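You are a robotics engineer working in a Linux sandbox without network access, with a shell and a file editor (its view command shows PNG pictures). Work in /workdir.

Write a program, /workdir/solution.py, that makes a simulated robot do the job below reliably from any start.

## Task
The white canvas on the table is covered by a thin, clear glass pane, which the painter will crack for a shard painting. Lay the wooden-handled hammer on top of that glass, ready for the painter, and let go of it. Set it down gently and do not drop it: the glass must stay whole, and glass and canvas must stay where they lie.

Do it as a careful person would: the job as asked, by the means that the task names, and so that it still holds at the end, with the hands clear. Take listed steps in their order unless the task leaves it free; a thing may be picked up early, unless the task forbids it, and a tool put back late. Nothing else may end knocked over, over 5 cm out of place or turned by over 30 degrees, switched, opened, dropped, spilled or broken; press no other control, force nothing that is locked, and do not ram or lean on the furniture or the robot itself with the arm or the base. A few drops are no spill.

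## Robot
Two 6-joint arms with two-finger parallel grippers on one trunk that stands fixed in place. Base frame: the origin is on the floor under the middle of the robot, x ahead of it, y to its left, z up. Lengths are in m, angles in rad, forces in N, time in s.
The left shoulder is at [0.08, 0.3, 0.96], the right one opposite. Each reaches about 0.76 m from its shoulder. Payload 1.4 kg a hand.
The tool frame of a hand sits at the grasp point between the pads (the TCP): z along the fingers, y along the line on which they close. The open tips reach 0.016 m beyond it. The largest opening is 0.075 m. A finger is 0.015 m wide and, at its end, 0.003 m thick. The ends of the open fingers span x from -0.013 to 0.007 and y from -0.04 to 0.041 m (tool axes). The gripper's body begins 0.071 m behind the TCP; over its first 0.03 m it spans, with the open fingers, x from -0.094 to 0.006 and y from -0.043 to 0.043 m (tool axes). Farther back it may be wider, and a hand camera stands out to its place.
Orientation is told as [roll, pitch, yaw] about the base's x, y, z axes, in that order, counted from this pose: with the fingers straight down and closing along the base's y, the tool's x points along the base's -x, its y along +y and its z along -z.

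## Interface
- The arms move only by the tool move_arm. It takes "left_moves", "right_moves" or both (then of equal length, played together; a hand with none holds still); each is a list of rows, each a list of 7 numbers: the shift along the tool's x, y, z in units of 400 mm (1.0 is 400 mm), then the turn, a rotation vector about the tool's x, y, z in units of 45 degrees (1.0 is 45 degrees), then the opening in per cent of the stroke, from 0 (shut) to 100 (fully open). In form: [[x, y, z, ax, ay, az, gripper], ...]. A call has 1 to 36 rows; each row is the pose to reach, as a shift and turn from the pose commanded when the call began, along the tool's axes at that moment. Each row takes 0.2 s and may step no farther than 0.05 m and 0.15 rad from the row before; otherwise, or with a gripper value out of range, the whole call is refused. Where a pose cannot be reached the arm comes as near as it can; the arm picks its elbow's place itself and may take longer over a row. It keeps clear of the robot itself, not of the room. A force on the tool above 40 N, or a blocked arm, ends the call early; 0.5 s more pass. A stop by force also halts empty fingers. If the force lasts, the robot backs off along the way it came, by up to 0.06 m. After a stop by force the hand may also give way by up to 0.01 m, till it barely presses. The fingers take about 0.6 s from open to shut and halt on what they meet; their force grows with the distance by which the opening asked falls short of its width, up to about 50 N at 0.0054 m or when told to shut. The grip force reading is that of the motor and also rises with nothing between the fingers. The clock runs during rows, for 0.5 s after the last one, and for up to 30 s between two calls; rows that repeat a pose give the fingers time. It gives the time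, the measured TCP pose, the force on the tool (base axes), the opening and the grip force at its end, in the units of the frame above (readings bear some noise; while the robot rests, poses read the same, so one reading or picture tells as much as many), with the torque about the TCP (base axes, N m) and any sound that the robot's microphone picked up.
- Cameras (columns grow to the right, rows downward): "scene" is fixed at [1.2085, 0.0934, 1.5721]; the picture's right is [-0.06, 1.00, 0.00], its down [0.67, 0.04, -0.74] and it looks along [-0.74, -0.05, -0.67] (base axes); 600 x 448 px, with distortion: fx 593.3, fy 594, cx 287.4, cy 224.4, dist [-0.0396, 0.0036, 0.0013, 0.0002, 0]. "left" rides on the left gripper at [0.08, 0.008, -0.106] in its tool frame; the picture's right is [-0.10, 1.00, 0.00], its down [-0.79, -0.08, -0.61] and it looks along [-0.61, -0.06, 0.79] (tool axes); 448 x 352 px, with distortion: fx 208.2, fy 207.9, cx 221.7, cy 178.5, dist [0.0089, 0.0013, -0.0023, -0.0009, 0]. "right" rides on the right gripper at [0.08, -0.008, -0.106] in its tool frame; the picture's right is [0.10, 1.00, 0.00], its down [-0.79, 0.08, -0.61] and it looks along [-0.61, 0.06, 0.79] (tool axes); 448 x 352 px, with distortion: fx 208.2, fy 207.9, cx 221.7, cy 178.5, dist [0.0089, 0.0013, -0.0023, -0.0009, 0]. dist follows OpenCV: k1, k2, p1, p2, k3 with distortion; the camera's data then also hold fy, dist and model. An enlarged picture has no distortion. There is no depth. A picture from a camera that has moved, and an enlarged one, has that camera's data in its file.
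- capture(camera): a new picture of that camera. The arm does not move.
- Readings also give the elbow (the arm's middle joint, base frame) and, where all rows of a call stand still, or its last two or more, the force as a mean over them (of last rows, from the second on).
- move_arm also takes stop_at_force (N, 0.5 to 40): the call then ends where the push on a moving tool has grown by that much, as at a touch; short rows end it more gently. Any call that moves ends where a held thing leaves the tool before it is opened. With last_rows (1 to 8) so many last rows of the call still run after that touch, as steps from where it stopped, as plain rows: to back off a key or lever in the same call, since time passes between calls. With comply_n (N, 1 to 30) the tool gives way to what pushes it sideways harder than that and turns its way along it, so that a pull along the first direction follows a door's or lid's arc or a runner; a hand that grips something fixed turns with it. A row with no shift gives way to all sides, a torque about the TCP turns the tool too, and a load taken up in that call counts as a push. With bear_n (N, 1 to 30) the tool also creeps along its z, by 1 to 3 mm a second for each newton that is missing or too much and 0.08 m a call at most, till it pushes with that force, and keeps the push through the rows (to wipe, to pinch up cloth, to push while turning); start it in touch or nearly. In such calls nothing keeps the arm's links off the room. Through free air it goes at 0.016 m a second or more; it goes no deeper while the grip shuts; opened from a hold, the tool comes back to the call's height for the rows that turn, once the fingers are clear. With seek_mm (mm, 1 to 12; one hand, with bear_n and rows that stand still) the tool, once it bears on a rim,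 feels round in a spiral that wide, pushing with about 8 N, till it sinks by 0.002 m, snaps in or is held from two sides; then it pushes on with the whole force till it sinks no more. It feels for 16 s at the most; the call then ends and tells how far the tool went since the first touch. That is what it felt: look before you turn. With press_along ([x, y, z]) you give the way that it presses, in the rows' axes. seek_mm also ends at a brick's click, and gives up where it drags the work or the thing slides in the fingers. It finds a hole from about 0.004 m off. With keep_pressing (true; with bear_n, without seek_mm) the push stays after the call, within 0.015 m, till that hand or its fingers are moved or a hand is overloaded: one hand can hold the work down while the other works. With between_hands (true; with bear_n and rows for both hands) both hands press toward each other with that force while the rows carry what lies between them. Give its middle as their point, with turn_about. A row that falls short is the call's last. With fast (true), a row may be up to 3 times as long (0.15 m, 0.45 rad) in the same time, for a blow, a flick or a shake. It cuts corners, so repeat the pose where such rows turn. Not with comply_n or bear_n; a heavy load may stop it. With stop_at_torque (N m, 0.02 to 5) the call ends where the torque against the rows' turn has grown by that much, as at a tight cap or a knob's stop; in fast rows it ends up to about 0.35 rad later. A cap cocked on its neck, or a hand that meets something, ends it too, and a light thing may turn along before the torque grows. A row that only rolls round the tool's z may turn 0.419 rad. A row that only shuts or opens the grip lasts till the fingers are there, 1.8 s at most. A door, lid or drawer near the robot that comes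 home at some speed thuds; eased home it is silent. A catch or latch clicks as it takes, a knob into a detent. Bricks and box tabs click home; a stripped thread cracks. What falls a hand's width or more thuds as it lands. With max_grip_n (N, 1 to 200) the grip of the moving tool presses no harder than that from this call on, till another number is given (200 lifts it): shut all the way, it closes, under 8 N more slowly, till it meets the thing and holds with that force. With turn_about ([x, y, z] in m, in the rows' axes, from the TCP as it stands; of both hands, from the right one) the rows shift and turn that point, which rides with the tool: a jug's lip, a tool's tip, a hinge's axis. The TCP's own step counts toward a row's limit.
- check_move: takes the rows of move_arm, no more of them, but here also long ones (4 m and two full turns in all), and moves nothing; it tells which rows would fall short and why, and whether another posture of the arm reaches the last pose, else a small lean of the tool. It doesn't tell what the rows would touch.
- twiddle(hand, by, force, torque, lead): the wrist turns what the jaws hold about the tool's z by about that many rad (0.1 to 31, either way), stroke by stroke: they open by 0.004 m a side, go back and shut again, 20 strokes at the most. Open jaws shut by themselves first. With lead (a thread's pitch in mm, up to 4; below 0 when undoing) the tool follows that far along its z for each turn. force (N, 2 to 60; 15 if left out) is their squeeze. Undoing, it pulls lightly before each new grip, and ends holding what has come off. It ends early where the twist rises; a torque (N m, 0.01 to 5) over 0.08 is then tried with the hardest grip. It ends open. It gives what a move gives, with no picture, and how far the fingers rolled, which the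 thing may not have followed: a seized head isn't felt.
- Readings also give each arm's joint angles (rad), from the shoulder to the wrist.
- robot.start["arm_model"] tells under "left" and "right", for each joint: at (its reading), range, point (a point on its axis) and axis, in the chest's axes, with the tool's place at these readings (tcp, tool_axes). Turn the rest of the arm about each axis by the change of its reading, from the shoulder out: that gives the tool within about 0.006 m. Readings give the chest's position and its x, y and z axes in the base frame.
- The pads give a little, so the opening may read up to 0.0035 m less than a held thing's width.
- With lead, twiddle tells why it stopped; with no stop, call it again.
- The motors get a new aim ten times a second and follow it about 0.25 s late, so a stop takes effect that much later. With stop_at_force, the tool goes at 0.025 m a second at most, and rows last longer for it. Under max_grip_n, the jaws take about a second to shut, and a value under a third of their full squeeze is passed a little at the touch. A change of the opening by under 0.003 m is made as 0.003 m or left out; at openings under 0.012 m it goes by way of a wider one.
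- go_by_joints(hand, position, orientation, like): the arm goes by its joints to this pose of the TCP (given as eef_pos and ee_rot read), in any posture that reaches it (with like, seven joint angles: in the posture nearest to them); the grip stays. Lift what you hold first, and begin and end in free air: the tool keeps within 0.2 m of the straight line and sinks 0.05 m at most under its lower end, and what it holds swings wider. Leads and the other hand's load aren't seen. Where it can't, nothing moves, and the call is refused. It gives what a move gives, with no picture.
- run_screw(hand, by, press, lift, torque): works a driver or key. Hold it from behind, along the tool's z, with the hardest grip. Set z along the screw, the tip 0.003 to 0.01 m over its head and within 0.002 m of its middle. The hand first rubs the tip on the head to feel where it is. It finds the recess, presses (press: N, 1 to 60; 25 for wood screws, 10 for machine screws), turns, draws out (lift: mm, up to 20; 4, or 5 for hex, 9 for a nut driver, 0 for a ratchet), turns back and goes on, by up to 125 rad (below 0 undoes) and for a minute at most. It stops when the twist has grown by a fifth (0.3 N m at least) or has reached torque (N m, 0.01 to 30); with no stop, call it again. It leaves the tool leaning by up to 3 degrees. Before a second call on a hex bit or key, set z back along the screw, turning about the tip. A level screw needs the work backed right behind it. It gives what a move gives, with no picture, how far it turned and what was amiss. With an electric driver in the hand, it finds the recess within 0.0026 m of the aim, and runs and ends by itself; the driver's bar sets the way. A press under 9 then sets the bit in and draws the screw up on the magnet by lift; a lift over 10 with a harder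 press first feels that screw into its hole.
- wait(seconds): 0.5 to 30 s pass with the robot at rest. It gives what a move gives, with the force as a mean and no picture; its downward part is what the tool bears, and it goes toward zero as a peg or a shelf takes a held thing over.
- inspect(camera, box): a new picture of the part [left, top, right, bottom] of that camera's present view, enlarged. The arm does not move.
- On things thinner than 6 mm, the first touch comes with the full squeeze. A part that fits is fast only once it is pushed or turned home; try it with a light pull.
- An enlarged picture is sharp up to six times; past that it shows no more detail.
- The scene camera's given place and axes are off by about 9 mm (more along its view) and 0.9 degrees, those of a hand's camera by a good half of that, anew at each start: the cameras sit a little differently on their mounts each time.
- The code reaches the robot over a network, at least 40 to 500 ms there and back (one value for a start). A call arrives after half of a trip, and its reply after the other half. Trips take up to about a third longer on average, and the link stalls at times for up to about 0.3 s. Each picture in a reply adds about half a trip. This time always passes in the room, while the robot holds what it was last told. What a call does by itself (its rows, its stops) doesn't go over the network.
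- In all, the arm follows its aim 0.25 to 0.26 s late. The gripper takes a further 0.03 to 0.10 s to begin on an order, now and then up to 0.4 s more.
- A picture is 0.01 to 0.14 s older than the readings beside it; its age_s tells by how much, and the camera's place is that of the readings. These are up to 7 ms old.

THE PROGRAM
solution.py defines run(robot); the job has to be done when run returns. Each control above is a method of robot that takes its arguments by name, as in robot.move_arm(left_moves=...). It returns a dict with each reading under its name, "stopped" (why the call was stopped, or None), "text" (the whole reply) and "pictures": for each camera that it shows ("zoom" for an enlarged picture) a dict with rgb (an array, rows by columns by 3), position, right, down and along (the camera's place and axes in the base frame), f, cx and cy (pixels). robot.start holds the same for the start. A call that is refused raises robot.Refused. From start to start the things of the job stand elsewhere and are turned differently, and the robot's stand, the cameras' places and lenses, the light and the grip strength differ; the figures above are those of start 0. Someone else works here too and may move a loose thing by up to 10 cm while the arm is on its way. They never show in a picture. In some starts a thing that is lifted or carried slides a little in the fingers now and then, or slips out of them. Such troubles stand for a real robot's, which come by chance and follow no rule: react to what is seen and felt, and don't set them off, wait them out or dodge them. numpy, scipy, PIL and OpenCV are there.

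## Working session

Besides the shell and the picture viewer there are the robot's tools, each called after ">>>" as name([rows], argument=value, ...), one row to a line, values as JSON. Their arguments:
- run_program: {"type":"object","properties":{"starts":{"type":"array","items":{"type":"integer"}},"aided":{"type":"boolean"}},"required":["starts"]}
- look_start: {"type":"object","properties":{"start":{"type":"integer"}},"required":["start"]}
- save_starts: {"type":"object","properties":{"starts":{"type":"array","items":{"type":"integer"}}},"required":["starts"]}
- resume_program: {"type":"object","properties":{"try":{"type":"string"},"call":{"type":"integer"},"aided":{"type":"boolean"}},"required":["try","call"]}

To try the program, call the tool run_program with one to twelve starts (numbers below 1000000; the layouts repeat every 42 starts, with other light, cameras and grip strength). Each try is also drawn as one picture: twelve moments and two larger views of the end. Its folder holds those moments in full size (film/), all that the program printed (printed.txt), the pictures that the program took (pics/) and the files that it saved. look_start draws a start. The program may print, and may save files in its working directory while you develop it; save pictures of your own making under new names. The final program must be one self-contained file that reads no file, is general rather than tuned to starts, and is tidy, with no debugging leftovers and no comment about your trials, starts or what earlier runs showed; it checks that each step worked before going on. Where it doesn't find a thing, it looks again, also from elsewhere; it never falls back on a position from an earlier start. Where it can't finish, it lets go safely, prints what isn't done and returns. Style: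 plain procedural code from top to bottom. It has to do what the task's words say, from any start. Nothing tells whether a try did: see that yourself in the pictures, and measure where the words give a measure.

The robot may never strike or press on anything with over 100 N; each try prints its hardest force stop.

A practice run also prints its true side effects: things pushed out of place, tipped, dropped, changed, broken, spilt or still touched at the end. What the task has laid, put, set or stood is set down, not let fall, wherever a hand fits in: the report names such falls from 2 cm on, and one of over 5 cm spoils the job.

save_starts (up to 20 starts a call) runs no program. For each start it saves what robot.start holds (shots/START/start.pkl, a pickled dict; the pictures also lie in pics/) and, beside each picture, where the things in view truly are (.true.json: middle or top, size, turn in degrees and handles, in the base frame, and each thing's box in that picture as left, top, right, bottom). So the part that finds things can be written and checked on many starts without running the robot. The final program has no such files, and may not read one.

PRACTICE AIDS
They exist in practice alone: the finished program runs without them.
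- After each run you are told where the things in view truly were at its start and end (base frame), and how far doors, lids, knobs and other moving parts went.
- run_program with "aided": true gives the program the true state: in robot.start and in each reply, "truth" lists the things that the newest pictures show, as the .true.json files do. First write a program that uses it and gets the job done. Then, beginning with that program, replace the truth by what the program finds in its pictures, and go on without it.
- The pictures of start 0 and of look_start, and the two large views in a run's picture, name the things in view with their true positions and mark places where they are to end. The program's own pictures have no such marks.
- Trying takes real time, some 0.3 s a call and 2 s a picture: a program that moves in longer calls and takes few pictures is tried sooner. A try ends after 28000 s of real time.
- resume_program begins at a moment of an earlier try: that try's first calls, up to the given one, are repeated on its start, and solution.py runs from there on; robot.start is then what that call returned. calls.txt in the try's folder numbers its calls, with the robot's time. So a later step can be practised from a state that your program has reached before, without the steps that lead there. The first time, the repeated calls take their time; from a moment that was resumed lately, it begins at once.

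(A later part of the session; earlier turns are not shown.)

View /workdir/pics/show.png

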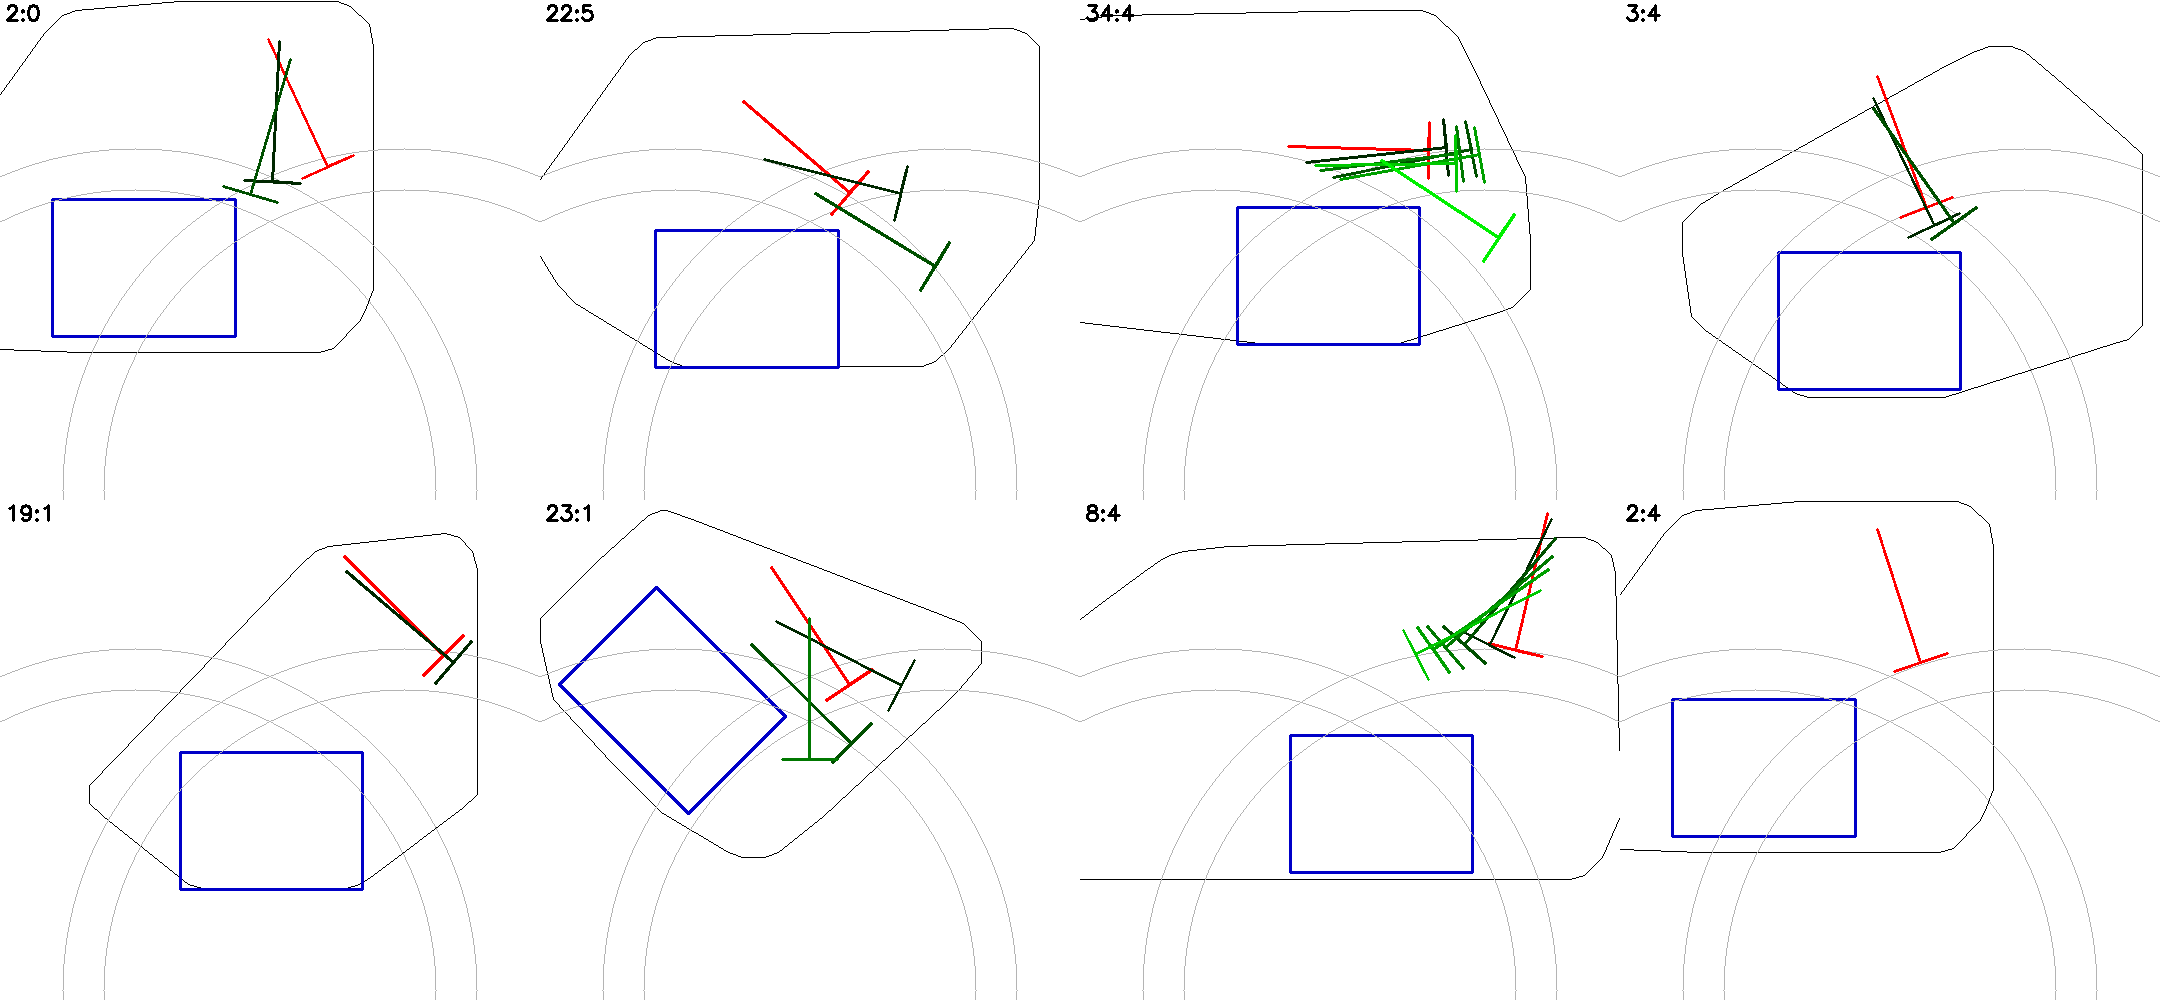

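```bash
cd /workdir && ls && ls dev dev/src && wc -l dev/src/*.py && cat dev/build.py
```

```text
dev
pics
runs
shots
solution.py
start0
dev:
brief.py
build.py
common.py
exp_head.py
lib0.py
lib1.py
mont.py
plot.py
show.py
sol_v1.py
sol_v2.py
sol_v3.py
src
src_v3
sum.py
t_case.py
t_fit.py
t_lay.py
t_plan.py
t_scene.py
t_sim.py

dev/src:
a_head.py
b_vision.py
c_fit.py
d_arm.py
e_plan.py
f_job.py
g_dev.py
   54 dev/src/a_head.py
  117 dev/src/b_vision.py
  111 dev/src/c_fit.py
  215 dev/src/d_arm.py
  287 dev/src/e_plan.py
  327 dev/src/f_job.py
   29 dev/src/g_dev.py
 1140 total
import glob,sys,types
def source(dev=True,parts=None):
    s=''.join(open(f).read() for f in sorted(glob.glob('/workdir/dev/src/*.py')) if parts is None or f.split('/')[-1][0] in parts)
    if not dev: s=''.join(l for l in s.splitlines(True) if '#DEV' not in l)
    return s.rstrip('\n')+'\n'
def module(parts=None):
    m=types.ModuleType('sol'); open('/tmp/sol_dev.py','w').write(source(True,parts)); exec(compile(source(True,parts),'/tmp/sol_dev.py','exec'),m.__dict__); return m
if __name__=='__main__':
    open('/workdir/solution.py','w').write(source('final' not in sys.argv))
```

```bash
cd /workdir && cat dev/src/a_head.py dev/src/b_vision.py
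```

```text
"""Lay the hammer on the glass pane that covers the canvas.

The program looks, plans one move of the hammer, makes it and looks again, until it
sees the hammer lying on the glass.  A hammer out of reach is first drawn nearer, and
one that no single grip can take to the glass is set down on the table in between.

A place is (x, y, heading) in the base frame; the hammer's heading runs from its butt
to its head.  A pose is (position, rotation matrix).
"""
import cv2
import numpy as np
from scipy.ndimage import map_coordinates
from scipy.spatial.transform import Rotation

UP = np.array([0., 0., 1.])

# The table and the things on it (m).
TABLE = .86
GLASS_TOP = TABLE + .022
GLASS_HALF = np.array([.1975, .1475])
CANVAS_HALF = GLASS_HALF + .005

# The hammer in its own axes: x from the butt to the head, z up, origin in the middle.
HALF_THICK = .0105
BUTT, HEAD, BALANCE, HEAD_HALF = -.161, .151, .085, .062
YELLOW = (.055, .090)
HANDLE_CUTS = [(-.161, .0146, .0105), (-.11, .0146, .0103), (.03, .0108, .0086),
               (.141, .0106, .0080)]  # x, half width, half height
HEAD_CUTS = [(.062, .141, .157, .0095), (0., .141, .161, .0105), (-.018, .143, .160, .0100),
             (-.062, .146, .155, .0062)]  # y, inner x, outer x, half height


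def turn(axes, angles):
    return Rotation.from_euler(axes, angles).as_matrix()


def wrap(angle):
    return (angle + np.pi) % (2 * np.pi) - np.pi


def to_base(places, points):
    """Points given in the axes of one or many places, in the base frame."""
    places, points = np.asarray(places, float)[..., None, :], np.asarray(points, float)
    c, s = np.cos(places[..., 2]), np.sin(places[..., 2])
    return np.stack([places[..., 0] + c * points[..., 0] - s * points[..., 1],
                     places[..., 1] + s * points[..., 0] + c * points[..., 1]], -1)


def outside(rectangle, half, points):
    """How far points lie outside a rectangle; below zero inside it."""
    local = (points[..., :2] - rectangle[:2]) @ turn('z', rectangle[2])[:2, :2]
    return (np.abs(local) - half).max(-1)


# ---------------------------------------------------------------- seeing

MAP_CORNER, MAP_SIZE = np.array([.15, -.85]), np.array([1.1, 1.7])


def project(picture, points):
    """Pixels of points in the base frame; far off the picture for those behind it."""
    offset = points - picture['position']
    depth = np.maximum(offset @ picture['along'], 1e-3)
    x, y = offset @ picture['right'] / depth, offset @ picture['down'] / depth
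    k1, k2, p1, p2 = picture.get('dist', np.zeros(5))[:4]
    r2 = np.minimum(x * x + y * y, 3.)
    gain = 1 + k1 * r2 + k2 * r2 * r2
    tilt_x = np.where(r2 < 3., 2 * p1 * x * y + p2 * (r2 + 2 * x * x), 0.)
    tilt_y = np.where(r2 < 3., 2 * p2 * x * y + p1 * (r2 + 2 * y * y), 0.)
    return np.stack([picture['cx'] + picture['f'] * (x * gain + tilt_x),
                     picture['cy'] + picture.get('fy', picture['f']) * (y * gain + tilt_y)], -1)


def map_points(step):
    axes = [corner + np.arange(0, size, step) for corner, size in zip(MAP_CORNER, MAP_SIZE)]
    return np.stack(np.meshgrid(*axes, indexing='ij'), -1)


def balanced(picture):
    """The picture's colours as shares of those of the white table cover."""
    rgb = picture['rgb'].astype(np.float32) + 4
    grey = rgb.min(-1)
    return rgb / np.median(rgb[grey >= .75 * np.percentile(grey, 97)], 0)


def top_view(picture, height, step):
    """The picture laid flat at that height; rows run along x and columns along y."""
    flat = map_points(step)
    pixels = project(picture, np.dstack([flat, np.full(flat.shape[:2], height)]))
    pixels = pixels.astype(np.float32)
    return cv2.remap(balanced(picture), pixels[..., 0], pixels[..., 1], cv2.INTER_LINEAR,
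                     borderValue=(.02, .02, .02))


def colour_cues(colours):
    """How orange, how dark and how yellow each pixel is."""
    red, green, blue = np.moveaxis(np.log(colours + .04), -1, 0)
    return np.stack([red - blue, -red, green - blue - (red - green)])


def find_glass(picture):
    """The glass's place, by the dark outline round its bright top, or None."""
    step = .0025
    grey = top_view(picture, GLASS_TOP, step).mean(-1)
    side = int(np.hypot(*grey.shape))
    best_score, best = .45, None
    for angle in np.radians(np.arange(0, 90, 1.5)):
        axes = turn('z', angle)[:2, :2]
        shift = np.array(grey.shape) / 2 - axes @ [side / 2, side / 2]
        view = cv2.warpAffine(grey, np.c_[axes[::-1, ::-1], shift[::-1]], (side, side),
                              flags=cv2.INTER_LINEAR | cv2.WARP_INVERSE_MAP)
        rims = {}
        for axis in (0, 1):
            smooth = cv2.blur(view, (11, 1) if axis == 0 else (1, 11))
            for sign in (-1, 1):
                inner = np.minimum(np.roll(smooth, 2 * sign, axis), np.roll(smooth, 4 * sign, axis))
                rims[axis, sign] = np.clip((inner - smooth) / .04, 0, 1) * (inner > .5)
        marked = np.maximum(np.maximum.reduce(list(rims.values())), view < .5)
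        for quarter, half in enumerate((GLASS_HALF, GLASS_HALF[::-1])):
            rows, columns = np.round(half / step).astype(int)
            score = -.6 * cv2.blur(marked, (2 * columns - 12, 2 * rows - 12))
            for (axis, sign), rim in rims.items():
                line = cv2.blur(rim, (2 * columns, 1) if axis == 0 else (1, 2 * rows))
                line = cv2.dilate(line, np.ones((3, 1) if axis == 0 else (1, 3)))
                score += np.roll(line, -sign * (rows, columns)[axis], axis) / 4
            peak = np.unravel_index(score.argmax(), score.shape)
            if score[peak] > best_score:
                centre = MAP_CORNER + step * (axes @ peak + shift)
                best_score, best = score[peak], np.r_[centre, angle + quarter * np.pi / 2]
    global DEBUG; DEBUG = best_score  #DEV
    return best


def find_table(picture, glass):
    """The outline of the bright table cover, as a convex polygon in the base frame."""
    step = .01
    bright = (top_view(picture, TABLE, step).max(-1) > .5).astype(np.uint8)
    bright[outside(glass, CANVAS_HALF, map_points(step)) < 0] = 1
    for operation, size in ((cv2.MORPH_CLOSE, 5), (cv2.MORPH_OPEN, 13)):
        disc = cv2.getStructuringElement(cv2.MORPH_ELLIPSE, (size, size))
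        bright = cv2.morphologyEx(bright, operation, disc)
    labels = cv2.connectedComponents(bright)[1]
    cells = np.argwhere(labels == labels[tuple(((glass[:2] - MAP_CORNER) / step).astype(int))])
    return MAP_CORNER + step * cv2.convexHull(cells.astype(np.int32))[:, 0]


def spot_hammer(picture):
    """The place in a scene picture that looks most like the hammer."""
    step = .004
    orange, dark, yellow = colour_cues(top_view(picture, TABLE + .014, step))
    wood = np.clip((orange - .3) / .5, 0, 1) * (dark < 1.4)
    cues = wood, np.clip((dark - .3) / .6, 0, 1) * (1 - wood), np.clip((yellow - .25) / .4, 0, 1)
    cells = np.stack(np.meshgrid(*[np.arange(-50, 51) * step] * 2, indexing='ij'), -1)
    best_score, best = -np.inf, None
    for heading in np.radians(np.arange(0, 360, 4)):
        x, y = np.moveaxis(cells @ turn('z', heading)[:2, :2], -1, 0)
        shapes = ((np.abs(x + .01) < .15, np.abs(y), .011, 1.),
                  (np.abs(y) < HEAD_HALF, np.abs(x - HEAD), .009, .5),
                  (np.abs(y) < .01, np.abs(x - np.mean(YELLOW)), .018, .3))
        score = 0
        for cue, (span, off, half, weight) in zip(cues, shapes):
            core, flank = span & (off < half), span & (np.abs(off - half - .02) < .008)
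            kernel = weight * (core / core.sum() - flank / flank.sum())
            score = score + cv2.filter2D(cue, -1, kernel, borderType=cv2.BORDER_CONSTANT)
        peak = np.unravel_index(score.argmax(), score.shape)
        if score[peak] > best_score:
            best_score, best = score[peak], np.r_[MAP_CORNER + step * np.array(peak), heading]
    global DEBUG; DEBUG = best_score  #DEV
    return best
```

```bash
cd /workdir && cat dev/src/c_fit.py dev/src/d_arm.py
```

```text
def hammer_parts():
    """The corners of the hammer's convex pieces, each with the cue that marks it."""
    around = np.radians(np.arange(15, 360, 30))
    oval = np.c_[np.cos(around), np.sin(around)]
    oval = np.sign(oval) * np.abs(oval) ** .75
    handle = [np.c_[np.full(len(oval), x), oval * (width, height)]
              for x, width, height in HANDLE_CUTS]
    head = [np.array([(x, y, z) for x in (inner, outer) for z in (-height, height)])
            for y, inner, outer, height in HEAD_CUTS]
    return [(np.vstack(pair), cue) for cue, cuts in enumerate((handle, head))
            for pair in zip(cuts, cuts[1:])]


def outline(picture, pose):
    """Points on the hammer's outline, with their outward normals in the picture and cues."""
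    pieces = []
    for corners, cue in hammer_parts():
        placed = corners @ pose[1].T + pose[0]
        if ((placed - picture['position']) @ picture['along']).min() > .01:
            pixels = project(picture, placed).astype(np.float32)
            order = cv2.convexHull(pixels, returnPoints=False)[:, 0]
            pieces.append((corners[order], pixels[order], cue))
    samples = []
    for corners, pixels, cue in pieces:
        for i in range(len(corners)):
            run = pixels[i] - pixels[i - 1]
            length = np.linalg.norm(run) + 1e-6
            normal = np.array([run[1], -run[0]]) / length
            count = int(min(length, 2.2 * np.sqrt(length)) * (1 if cue or length > 20 else .5))
            for share in (np.arange(count) + .5) / max(count, 1):
                point = corners[i - 1] + share * (corners[i] - corners[i - 1])
                beside = project(picture, pose[1] @ point + pose[0]) + 1.5 * normal
                if all(cv2.pointPolygonTest(other, beside.tolist(), False) < 0
                       for _, other, _ in pieces):
                    samples.append(np.r_[point, normal, cue])
    return np.reshape(samples, (-1, 6))


def sample(image, pixels):
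    pixels = pixels.astype(np.float32)
    return cv2.remap(image, pixels[..., 0], pixels[..., 1], cv2.INTER_LINEAR)


def fit_hammer(picture, guess, spread, blurs, pivot, hidden=None):
    """The hammer's pose near a guess, and the share of its outline that shows there.

    spread is how far the guess may be off: shifts, and turns about the pivot, in base axes.
    The outline is matched to the picture's edges, which are blurred less and less.
    """
    cues = colour_cues(balanced(picture))[:2]
    seen = np.ones(cues.shape[1:], np.float32) if hidden is None else np.float32(~hidden)
    random = np.random.default_rng(0)

    def moved(changes):
        turns = Rotation.from_rotvec(changes[..., 3:] * spread[3:]).as_matrix()
        return pivot + changes[..., :3] * spread[:3] + turns @ (guess[0] - pivot), turns @ guess[1]

    def pixels_of(changes, edge):
        positions, rotations = moved(changes)
        return project(picture, edge[:, :3] @ rotations.swapaxes(1, 2) + positions[:, None])

    def contrast(changes, edge, images, blur):
        pixels, across = pixels_of(changes, edge), 1.2 * blur * edge[:, 3:5]
        inner, outer = sample(images, pixels - across), sample(images, pixels + across)
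        step = np.where(edge[:, 5] == 0, (inner - outer)[..., 0], (inner - outer)[..., 1])
        return np.where(inner[..., 2] * outer[..., 2] > .99, np.tanh(step / .6), .2)

    def refine(mean):
        scatter = .3 * np.eye(6)
        for blur, images in zip(blurs, pyramid):
            edge = outline(picture, moved(mean))
            if len(edge):
                edge = edge[sample(seen, pixels_of(mean[None], edge))[0] > .99]
            if len(edge) < 30:
                return -np.inf, 0., mean
            slopes = pixels_of(mean + 1e-3 * np.eye(6), edge) - pixels_of(mean[None], edge)
            slopes = (slopes * edge[:, 3:5]).sum(-1) / 1e-3
            scatter += np.linalg.inv(slopes @ slopes.T / len(edge) / blur ** 2 + np.eye(6))
            for _ in range(7):
                changes = random.multivariate_normal(mean, scatter, 500)
                score = contrast(changes, edge, images, blur).mean(1) - .004 * (changes ** 2).sum(1)
                elite = changes[np.argsort(score)[-35:]]
                scatter = .3 * scatter + .7 * (elite - mean).T @ (elite - mean) / len(elite)
                mean = elite.mean(0)
        shown = (contrast(mean[None], edge, images, blur)[0] > .25).sum() / max(len(edge), 100)
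        return shown + score.max(), shown, mean

    pyramid = [np.dstack([cv2.GaussianBlur(cue * seen, (0, 0), blur)
                          / (cv2.GaussianBlur(seen, (0, 0), blur) + 1e-3) for cue in cues] + [seen])
               for blur in blurs]
    fits = [refine(np.zeros(6)), refine(np.zeros(6))]
    while len(fits) < 8 and max(fit[1] for fit in fits) < .9:
        fits.append(refine(random.normal(size=6)))
    _, shown, best = max(fits, key=lambda fit: fit[0])
    return moved(best), shown


def gripper_mask(picture, hand_pose, width):
    """The pixels of a hand camera's picture that the gripper itself covers."""
    mask = np.zeros(picture['rgb'].shape[:2], np.uint8)
    inner = width / 2
    shapes = [[(x, side * y, z) for x in (-.02, .007) for y, z in
               ((inner, .016), (inner + .004, .016), (inner, -.067), (inner + .028, -.067))]
              for side in (-1, 1)]
    shapes.append([(x, y, z) for x in (-.09, .008) for y in (-.065, .065) for z in (-.055, -.12)])
    for corners in shapes:
        pixels = project(picture, np.array(corners) @ hand_pose[1].T + hand_pose[0])
        cv2.fillConvexPoly(mask, cv2.convexHull(pixels.astype(np.int32)), 1)
    return cv2.dilate(mask, np.ones((15, 15))) > 0


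# ---------------------------------------------------------------- moving an arm

# A posture is (swing about the base, wrist's radius, TCP's height, tilt, lean, roll).
BASE = {'left': np.array([.06, .3, .96]), 'right': np.array([.06, -.3, .96])}
SHOULDER, UPPER_ARM, FOREARM, WRIST_LINK = .02, .264, .2522, .074
ELBOW_ZERO, WRIST_LIMIT, LEAN_LIMIT, ROLL_LIMIT = .2375, 1.53, 1.5, 2.05
WRIST = np.array([-.0435, 0., -.1666])  # in the tool's axes
DOWN = np.diag([-1., 1., -1.])
STROKE = .075
HAND_RADII = np.array([0] * 4 + [.008] * 12 + [.04, .02])
TRAVEL_HEIGHT = GLASS_TOP + .07
MOST_LAG = np.array([.06, .025, .06, .2, .12, .12])


def posture_of(side, pose):
    """The posture that puts the hand at a pose; works on arrays of poses too."""
    position, rotation = pose
    wrist = position + rotation @ WRIST - BASE[side]
    swing = np.arctan2(wrist[..., 1], wrist[..., 0])
    c, s = np.cos(swing)[..., None], np.sin(swing)[..., None]
    ahead = c * rotation[..., 0, :] + s * rotation[..., 1, :]
    across = c * rotation[..., 1, :] - s * rotation[..., 0, :]
    tilt = np.arctan2(ahead[..., 2], -rotation[..., 2, 2])
    back = -np.cos(tilt)[..., None] * ahead - np.sin(tilt)[..., None] * rotation[..., 2, :]
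    return np.stack([swing, np.hypot(wrist[..., 0], wrist[..., 1]), position[..., 2], tilt,
                     np.arcsin(across[..., 2]), np.arctan2(-back[..., 1], back[..., 0])], -1)


def pose_of(side, posture):
    swing, radius, height, tilt, lean, roll = posture
    rotation = turn('ZY', [swing, -tilt]) @ DOWN @ turn('XZ', [-lean, roll])
    position = BASE[side] + radius * np.array([np.cos(swing), np.sin(swing), 0]) - rotation @ WRIST
    return np.r_[position[:2], height], rotation


def arm_limits(posture):
    """How much farther out the wrist could go (m), and how much farther down it could bend."""
    _, radius, height, tilt, lean, roll = np.moveaxis(posture, -1, 0)
    rise = (-WRIST[2] * np.cos(tilt) * np.cos(lean)
            - WRIST[0] * (np.sin(tilt) * np.cos(roll) - np.cos(tilt) * np.sin(lean) * np.sin(roll)))
    out = radius - SHOULDER - WRIST_LINK * np.sin(tilt)
    up = height + rise + WRIST_LINK * np.cos(tilt) - BASE['left'][2]
    bend = np.arccos(np.clip((out ** 2 + up ** 2 - UPPER_ARM ** 2 - FOREARM ** 2)
                             / (2 * UPPER_ARM * FOREARM), -1, 1))
    slope = np.arctan2(up, out) + np.arctan2(FOREARM * np.sin(bend),
                                             UPPER_ARM + FOREARM * np.cos(bend))
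    wrist_bend = np.pi / 2 - tilt + slope - bend - ELBOW_ZERO
    return np.sqrt((UPPER_ARM + FOREARM - .0015) ** 2 - up ** 2) - out, WRIST_LIMIT - wrist_bend


def within_reach(posture):
    """The nearest posture that the joints allow."""
    posture = np.array(posture, float)
    posture[4:] = np.clip(posture[4:], (-LEAN_LIMIT, -ROLL_LIMIT), (LEAN_LIMIT, ROLL_LIMIT))
    for _ in range(4):
        posture[1] += min(arm_limits(posture)[0], 0)
        posture[3] -= min(arm_limits(posture)[1], 0)
    return posture


def undersides(side, pose, opening):
    """The low points of a hand: fingertip corners, gripper body, wrist and, last, the camera."""
    half, body = opening / 2 + .002, max(opening / 2 + .026, .043)
    points = np.array([(x, y, .016) for x in (.007, -.013) for y in (-half, half)]
                      + [(x, y, z) for x in (.006, -.044, -.094) for y in (-body, body)
                         for z in (-.067, -.1)]
                      + [WRIST, (.08, .008 * np.sign(BASE[side][1]), -.106)])
    return pose[0][..., None, :] + points @ pose[1].swapaxes(-1, -2) - np.outer(HAND_RADII, UP)


def new_arm(robot, side):
    """What is kept of an arm: its command, where it is meant to be, and the gap between."""
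    arm = {'robot': robot, 'side': side, 'reply': robot.start, 'opening': STROKE, 'lag': np.zeros(6)}
    start_afresh(arm)
    return arm


def hand_pose(arm):
    reply, side = arm['reply'], arm['side']
    return np.array(reply[side + '_eef_pos']), turn('xyz', reply[side + '_ee_rot']) @ DOWN


def start_afresh(arm):
    """Go on from where the hand is, keeping only the lead that holds it up."""
    arm['command'] = arm['goal'] = posture_of(arm['side'], hand_pose(arm))
    arm['lag'], arm['push'] = np.maximum(arm['lag'], 0) * (0, 0, 1, 1, 0, 0), 0.


def follow(arm, postures, speed=1., rest=0):
    """Move smoothly through the postures. Returns whether the move ran to its end."""
    side = arm['side']
    corners = np.array([arm['command']] + [posture + arm['lag'] for posture in postures])
    path = np.vstack([np.linspace(a, b, 6) for a, b in zip(corners, corners[1:])])
    path = np.array([within_reach(posture) for posture in path])
    poses = [pose_of(side, posture) for posture in path]
    steps = [max(np.linalg.norm(b[0] - a[0]) / .03,
                 Rotation.from_matrix(a[1].T @ b[1]).magnitude() / .09) + 1e-9
             for a, b in zip(poses, poses[1:])]
    along = np.r_[0, np.cumsum(steps)]
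    share = np.linspace(0, 1, 1 + int(np.ceil(along[-1] / speed)))[1:]
    share = np.r_[share * share * (3 - 2 * share), np.ones(rest)]
    path = np.array([np.interp(share * along[-1], along, values) for values in path.T]).T
    for first in range(0, len(path), 20):
        origin, axes = pose_of(side, arm['command'])
        rows = []
        for posture in path[first:first + 20]:
            position, rotation = pose_of(side, posture)
            twist = Rotation.from_matrix(axes.T @ rotation).as_rotvec()
            rows.append([*(axes.T @ (position - origin) / .4), *(twist / (np.pi / 4)),
                         100 * arm['opening'] / STROKE])
        try:
            arm['reply'] = arm['robot'].move_arm(**{side + '_moves': rows})
        except arm['robot'].Refused:
            say('!! refused')  #DEV
            start_afresh(arm)
            return False
        arm['command'] = posture
        trace(arm, postures[-1])  #DEV
        if arm['reply']['stopped'] or 'out of reach' in arm['reply']['text']:
            start_afresh(arm)
            return False
    arm['goal'] = np.array(postures[-1])
    return True


def learn_lag(arm, gain=1., lowering=True):
    """Add what the soft joints fell short by to the lead that the command keeps."""
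    error = within_reach(arm['goal']) - posture_of(arm['side'], hand_pose(arm))
    if not lowering:
        error[2] = max(error[2], 0)
    arm['lag'] = np.clip(arm['lag'] + gain * error, -MOST_LAG, MOST_LAG)
    return max(np.abs(error * (.6, 1, 1, .15, .15, .1)))


def settle(arm, tolerance=.003, lowering=True):
    """Correct the command until the hand reads what it should."""
    for _ in range(4):
        if learn_lag(arm, .9, lowering) < tolerance:
            break
        if not follow(arm, [arm['goal']], .4):
            return False
    return True


def set_opening(arm, opening):
    """Open or shut the fingers, and tell the width at which they came to rest."""
    arm['opening'] = opening
    follow(arm, [arm['goal']], rest=4)
    return arm['reply'][arm['side'] + '_width']


def travel(arm, target):
    """Take the empty hand to a posture: up first, across well above everything, then down."""
    way = np.linspace(arm['goal'], target, 8)
    for posture in way:
        lowest = undersides(arm['side'], pose_of(arm['side'], posture), STROKE)[:, 2].min()
        posture[2] += max(TRAVEL_HEIGHT - lowest, 0)
    arm['lag'] = arm['lag'] * (0, 0, 1, .5, 0, 0)
    if way[0, 2] - arm['goal'][2] > .01:
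        follow(arm, way[:1], .6)
        settle(arm, .012)
    arrived = follow(arm, way[1:]) and settle(arm, .012)
    if arrived and way[-1, 2] - target[2] > .002:
        arrived = follow(arm, [target], .5)
    return arrived and settle(arm, .005)


def park(arm, swing=1.25):
    """Fold the arm away to its own side, out of the scene camera's way.

    The last step names the pose outright, so that errors in the kept command don't add up.
    """
    target = np.array([swing * np.sign(BASE[arm['side']][1]), .25, 1., .25, 0, 0])
    if np.abs(target - arm['goal']).max() < .02:
        return
    if not any(travel(arm, target) for _ in range(4)):
        return
    position, rotation = pose_of(arm['side'], target)
    try:
        arm['reply'] = arm['robot'].go_by_joints(
            hand=arm['side'], position=list(position),
            orientation=list(Rotation.from_matrix(rotation @ DOWN).as_euler('xyz')))
        arm.update(command=target, goal=target, lag=np.zeros(6))
    except arm['robot'].Refused:
        pass


def feel_down(arm, expected, patience, slack=.035):
    """Sink in small steps until the hand stays put though its command goes on down.

    Returns the height at which it met something, or None once it is the slack below the expected
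    height.  Higher up it is more patient: friction in the joints can hold it for a few steps.
    """
    step, heights = .004, []
    while len(heights) < 40 and follow(arm, [arm['goal'] - (0, 0, step, 0, 0, 0)]):
        heights.append(hand_pose(arm)[0][2])
        steps = patience + int(np.clip((heights[-1] - expected - .004) / step, 0, 3))
        if len(heights) > steps and np.ptp(heights[-1 - steps:]) < .2 * step * steps:
            arm['push'] = step * steps
            gap = np.array([0, 0, heights[-1] - arm['goal'][2], 0, 0, 0])
            arm['goal'], arm['lag'] = arm['goal'] + gap, arm['lag'] - gap
            return heights[-1]
        if heights[-1] < expected - slack:
            break
        if len(heights) > 1 and heights[-2] - heights[-1] > .5 * step:
            learn_lag(arm, np.array([.5, .5, 0, .3, .3, .3]))
    return None


def ease(arm, share=1.):
    """Take back a share of the push with which the hand met something."""
    arm['lag'] = arm['lag'] + (0, 0, share * arm['push'], 0, 0, 0)
    arm['push'] *= 1 - share
```

```bash
cd /workdir && cat dev/src/e_plan.py
```

```text
# ---------------------------------------------------------------- planning

HEAD_CORNERS = np.array([(.157, HEAD_HALF), (.141, HEAD_HALF), (.155, -HEAD_HALF),
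                         (.146, -HEAD_HALF), (.161, 0)])
HANDLE_POINTS = np.array([(BUTT, .015), (BUTT, -.015)] + [(x, 0) for x in (-.11, -.06, -.01, .04, .09)])
HAMMER_OUTLINE = np.vstack([HEAD_CORNERS, HANDLE_POINTS])
FRICTION_RADIUS = .11  # how widely the hammer's weight is spread about its point of balance
CARRY_RISE = .05
SWEEP_GAP = .016


def make_grip(side, kind, point, bearing, tilt, roll=0., opening=STROKE, cost=0., pull=None):
    """A hand's pose in the hammer's axes, with its fingertips just above the table.

    bearing is the way the fingers point, seen from above; the angles are in degrees.
    A grip that pinches has its TCP at the point.  One that only pushes has its lowest fingertip
    there, and a pull: the direction in which the hand moves, and that in which the hammer follows.
    """
    rotation = turn('ZY', np.radians([bearing, -tilt])) @ DOWN @ turn('z', np.radians(roll))
    shape = undersides(side, (np.zeros(3), rotation), opening)
    tip = shape[shape[:2, 2].argmin()]
    position = np.r_[point, .002 - HALF_THICK - tip[2]]
    if pull is not None:
        position += (-tip[0], -tip[1], .009 * (kind == 'hook'))
    camera = shape[-1] + position
    over_hammer = abs(camera[1]) < .04 and abs(camera[0]) < .185
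    room = camera[2] - (HALF_THICK if over_hammer else -HALF_THICK)
    cost += np.inf if room < .004 else .8 * np.exp(-(room - .004) / .008)
    return {'side': side, 'kind': kind, 'pose': (position, rotation), 'opening': opening,
            'cost': cost, 'point': np.array(point), 'pull': pull}


def carrying_grips(side):
    """Level grips on the handle near the point of balance."""
    return [make_grip(side, 'carry', (x, 0), bearing, tilt, cost=cost)
            for x, cost in ((.07, .15), (BALANCE, 0), (.1, .05), (.115, .2))
            for bearing in (0, 180) for tilt in (0, 12, 24, 32, 38, 43, 47, 50)]


def dragging_grips(side):
    """Level grips that only draw the hammer along: on the handle, or on an end of the head."""
    grips = [make_grip(side, 'drag', (x, 0), bearing, tilt, cost=2 * (.05 - x))
             for x in (-.14, -.1, -.06, -.02, .02, .05)
             for bearing in (0, 180) for tilt in (0, 15, 28, 38, 45, 50)]
    for tilt in (25, 38, 45, 50):
        for askew in range(-30, 31, 10):
            twisted = (askew / 16) ** 2
            grips += [make_grip(side, 'drag', (x, 0), 180 + askew, tilt, 0, .056, .2 + twisted)
                      for x in (.1, .112) if tilt > 40]
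            grips += [make_grip(side, 'drag', (HEAD, end * y), askew - 90 * end, tilt, 0, .05,
                                cost + twisted)
                      for end in (-1, 1) for y, cost in ((.042, .2), (.052, .6))]
    return grips


def hooking_grips(side):
    """A fingertip hooked over the head. Rolling lifts the camera, so the hand can tilt farther."""
    return [make_grip(side, 'hook', (HEAD - depth, end * .028), 180 + askew, tilt, end * roll,
                      STROKE if roll else .056, cost + (askew / 55) ** 2 + (tilt - 45) / 40, (0, 0))
            for tilt, roll in ((50, 0), (50, 15), (55, 25), (55, 45), (60, 35), (60, 50), (64, 32))
            for askew in range(-40, 41, 10) for end in (-1, 1)
            for depth, cost in ((.035, .6), (.028, 1.1))]


def sweeping_grips(side):
    """The hand on its side, with the straight edge of its lower finger at a corner of the head.

    It pushes sideways and somewhat backward, and friction takes the head along.
    """
    grips = []
    for bearing in range(0, 360, 6):
        for way in (-1, 1):
            axes = turn('z', np.radians(bearing))[:2, :2] * (1, way)
            corner = HEAD_CORNERS[(HEAD_CORNERS @ axes[:, 1]).argmin()]
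            beyond, beside = ((HANDLE_POINTS - corner) @ axes).T
            pull = bearing + way * np.array([118, 106])
            grips += [make_grip(side, 'sweep', corner + overlap * axes[:, 0], bearing, tilt,
                                way * roll, opening, cost + (tilt - 50) / 60, pull)
                      for overlap, cost in ((.028, 1.), (.021, 1.3), (.014, 2.2))
                      for tilt, roll, opening in ((50, 45, STROKE), (56, 45, STROKE), (62, 50, STROKE),
                                                  (69, 70, .05), (75, 78, .06))
                      if np.maximum(beyond - overlap - .02, beside - .03).min() > 0]
    return grips


def usable(family):
    return [grip for side in BASE for grip in family(side) if grip['cost'] < np.inf]


def lying(places, surface):
    """The hammer's pose, or poses, when it lies flat at these places."""
    places = np.asarray(places, float)
    position = np.concatenate([places[..., :2], 0 * places[..., :1] + surface + HALF_THICK], -1)
    return position, Rotation.from_rotvec(places[..., 2:] * UP).as_matrix()


def place_of(pose):
    return np.r_[pose[0][:2], np.arctan2(pose[1][1, 0], pose[1][0, 0])]


def compose(outer, inner):
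    return outer[0] + outer[1] @ inner[0], outer[1] @ inner[1]


def tipped(pose, angle):
    """A pose in the axes of a lying hammer, after the hammer has tipped up on its head."""
    rotation, pivot = turn('y', angle), np.array([HEAD, 0, -HALF_THICK])
    return compose((pivot - rotation @ pivot, rotation), pose)


def nearness(margin, scale, weight):
    """A cost that grows as a margin shrinks, and is infinite once it is used up."""
    return np.where(margin < 0, np.inf, weight * np.exp(-np.abs(margin) / scale))


def strain(grip, hammers, glass, tip=0.):
    """How near this grip on a hammer at these poses comes to the arm's limits or the canvas."""
    hands = compose(hammers, tipped(grip['pose'], tip))
    postures = posture_of(grip['side'], hands)
    swing, radius, _, _, lean, roll = np.abs(postures.T)
    raised = postures + (0, 0, CARRY_RISE * (grip['kind'] == 'carry'), 0, 0, 0)
    costs = (nearness(arm_limits(postures)[0], .008, .8) + nearness(radius - .27, .04, .4)
             + nearness(arm_limits(raised)[1] - .08, .1, .4) + nearness(1.3 - swing, .15, .3)
             + nearness(1.1 - lean, .2, .3) + nearness(1.85 - roll, .2, .3))
    free = costs < np.inf
    shape = undersides(grip['side'], (hands[0][free], hands[1][free]), grip['opening'])
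    above = shape[..., 2] - GLASS_TOP + .02 * (HAND_RADII == 0) * (hammers[0][free, 2:] > GLASS_TOP)
    gap = np.maximum(outside(glass, CANVAS_HALF, shape) - HAND_RADII, 2 * above).min(-1)
    costs[free] += nearness(gap, .012, 2.7) + nearness(gap, .004, 4.)
    return costs


def canvas_room(places, glass):
    """How far a hammer at these places stays from the canvas."""
    return outside(glass, CANVAS_HALF, to_base(places, HAMMER_OUTLINE)).min(-1)


def edge_room(places, table):
    """How much room a hammer at these places has to the table's edge; its butt may stick out."""
    edges = np.roll(table, -1, 0) - table
    inward = np.c_[-edges[:, 1], edges[:, 0]] / np.linalg.norm(edges, axis=1)[:, None]
    inside = (to_base(places, HAMMER_OUTLINE) @ inward.T - (table * inward).sum(1)).min(-1)
    return (inside - np.interp(HAMMER_OUTLINE[:, 0], (BUTT, 0), (-.07, .025))).min(-1)


def glass_margins(places, glass):
    """How far the hammer's head, and how far all of it, lies inside the glass's edge."""
    return [-outside(glass, GLASS_HALF, to_base(places, points)).max(-1)
            for points in (HEAD_CORNERS, HAMMER_OUTLINE)]


def end_cost(places, glass):
    """How poor these places are for the hammer to end at."""
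    head, whole = glass_margins(places, glass)
    off_centre = np.linalg.norm(places[..., :2] - glass[:2], axis=-1)
    return ((np.maximum(.035 - head, 0) / .015) ** 2 + np.maximum(.035 - whole, 0) / .03
            + .5 * (off_centre / .08) ** 2)


def grid(*axes):
    return np.stack(np.meshgrid(*axes, indexing='ij'), -1).reshape(-1, len(axes))


def carrying_moves(glass, table):
    """For each carrying grip: where best to take the hammer, and what the rest of the job costs."""
    headings = np.radians(np.arange(0, 360, 10))
    on_glass = grid(np.arange(-.09, .091, .01), np.arange(-.09, .091, .01), headings)
    on_glass[:, :2] += glass[:2]
    on_glass = on_glass[end_cost(on_glass, glass) < 10]
    on_table = grid(np.arange(.3, .9, .025), np.arange(-.6, .7, .025), headings[::2])
    room = np.minimum(canvas_room(on_table, glass), edge_room(on_table, table)) - .035
    on_table, cramped = on_table[room > 0], nearness(room[room > 0], .02, .5)
    ends, glass_poses = end_cost(on_glass, glass), lying(on_glass, GLASS_TOP)
    moves = []
    for grip in usable(carrying_grips):
        tips = (0., .08, .15) if grip['pose'][1][0, 2] < -.65 else (0.,)
        costs = np.array([strain(grip, glass_poses, glass, tip) + ends + 6 * tip for tip in tips])
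        tip, best = np.unravel_index(costs.argmin(), costs.shape)
        moves.append({'grip': grip, 'to': on_glass[best], 'surface': GLASS_TOP, 'tip': tips[tip],
                      'cost': 1 + grip['cost'] + costs.min()})
    if len(on_table):
        table_poses = lying(on_table, TABLE)
        strains = np.array([strain(move['grip'], table_poses, glass) for move in moves])
        for _ in range(2):
            onward = (strains + [[move['cost']] for move in moves]).min(0) + cramped
            for move, there in zip(moves, strains):
                total = 1 + move['grip']['cost'] + there + onward
                if total.min() < move['cost']:
                    move.update(to=on_table[total.argmin()], surface=TABLE, tip=0., cost=total.min())
    return [move for move in moves if move['cost'] < np.inf]


def drawn(place, point, lengths, directions, turns):
    """The hammer's places once a point of it has been moved, and it has turned about that point."""
    held = to_base(place, point)[0] + lengths[:, None] * np.c_[np.cos(directions), np.sin(directions)]
    places = np.c_[held, place[2] + turns]
    places[:, :2] = to_base(places, -point)[:, 0]
    return places


def pushed(place, grip, lengths):
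    """The hammer's places once it has been pushed that far at one point, trailing behind it."""
    x, y = grip['point'] - (BALANCE, 0)
    direction = np.radians(grip['pull'][1])
    lever, angle = np.hypot(x, y), wrap(np.arctan2(y, x) - direction)
    decay = np.exp(-lengths * lever / (FRICTION_RADIUS ** 2 + lever ** 2))
    turns = 2 * np.arctan(np.tan(angle / 2) * decay) - angle
    return drawn(place, grip['point'], lengths, np.full(len(lengths), place[2] + direction), turns)


def pulls_of(grip, place, glass, table):
    """The free ways to draw the hammer with a grip: where it is aimed, where it ends, the cost."""
    if grip['pull'] is None:
        pulls = grid([.05, .09, .13, .17], np.arange(16) * np.pi / 8, [-.6, -.3, 0, .3, .6])
    else:
        pulls = grid([.03, .045, .06, .08, .1, .13], [place[2] + np.radians(grip['pull'][0])], [0])
    from_canvas = min(canvas_room(place, glass) - .005, .025)
    from_edge = min(edge_room(place, table) - .005, .025)
    free = np.ones(len(pulls), bool)
    for share in (.3, .65, 1.):
        lengths, directions, turns = (pulls * (share, 1, share)).T
        aims = drawn(place, grip['point'], lengths, directions, turns)
        ends = aims if grip['pull'] is None else pushed(place, grip, lengths)
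        costs, room = strain(grip, lying(aims, TABLE), glass), edge_room(ends, table)
        free &= ((costs < np.inf) & (canvas_room(ends, glass) > from_canvas)
                 & (room > min(from_edge, -.03)))
    costs += 2 * lengths + .6 * np.abs(turns) + 80 * np.maximum(from_edge - room, 0)
    return aims[free], ends[free], costs[free]


def remoteness(places, glass):
    """How hard the hammer's head and its nearest part are to reach, as a distance."""
    points, distances = to_base(places, np.vstack([[HEAD, 0], HAMMER_OUTLINE])), []
    for base in BASE.values():
        distance = np.linalg.norm(points - base[:2], axis=-1)
        hands = points + (base[:2] - points) * .1 / distance[..., None]
        distances.append(distance + .4 * np.clip(.07 - outside(glass, CANVAS_HALF, hands), 0, .14))
    distances = np.min(distances, 0)
    return .3 * distances[..., 0] + .7 * distances.min(-1)


def dragging_move(starts, place, glass, table, followers):
    """The best way to draw the hammer nearer. starts and followers are pairs of cost and grip."""
    options = [(grip, *option, cost) for cost, grip in starts
               for option in zip(*pulls_of(grip, place, glass, table))]
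    if not options:
        return {'cost': np.inf}
    grips, aims, ends, costs, start_costs = map(np.array, zip(*options))
    poses, gained = lying(ends, TABLE), remoteness(place, glass) - remoteness(ends, glass)
    onward = np.min([np.where(gained > .002, 16 - 80 * np.minimum(gained, .06), np.inf)]
                    + [cost + strain(grip, poses, glass) for cost, grip in followers], 0)
    totals = 1 + start_costs + costs + onward
    best = totals.argmin()
    return {'grip': grips[best], 'to': aims[best], 'surface': TABLE, 'tip': 0., 'cost': totals[best],
            'end': ends[best],  #DEV
            }


def plan(hammer, glass, table, failed):
    """The best next move of the hammer, or None; grips like those that failed cost more."""
    def start_cost(grip):
        alike = sum((other['side'], other['kind']) == (grip['side'], grip['kind'])
                    and np.abs(other['pose'][1] - grip['pose'][1]).max() < .15 for other in failed)
        return strain(grip, (hammer[0][None], hammer[1][None]), glass)[0] + .4 * alike

    def ranked(grips):
        starts = [(start_cost(grip) + grip['cost'], grip) for grip in grips]
        return sorted((start for start in starts if start[0] < 12), key=lambda start: start[0])

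    carries = carrying_moves(glass, table)
    if not carries:
        return None
    moves = [dict(move, cost=move['cost'] + start_cost(move['grip'])) for move in carries]
    least = min(move['cost'] for move in carries)
    if hammer[0][2] < GLASS_TOP and min(move['cost'] for move in moves) > least + 1.2:
        place, pinches = place_of(hammer), usable(dragging_grips)
        followers = [(move['cost'], move['grip']) for move in carries]
        starts = ranked(pinches)
        moves.append(dragging_move(starts[:12] + starts[12:100:5], place, glass, table, followers))
        if moves[-1]['cost'] == np.inf or starts[0][0] > 3:
            followers += [(least + 1.8 + grip['cost'], grip) for grip in pinches]
        starts = ranked(usable(hooking_grips) + usable(sweeping_grips))
        moves.append(dragging_move(starts[:250], place, glass, table, followers))
    best = min(moves, key=lambda move: move['cost'])
    return best if best['cost'] < np.inf else None
```

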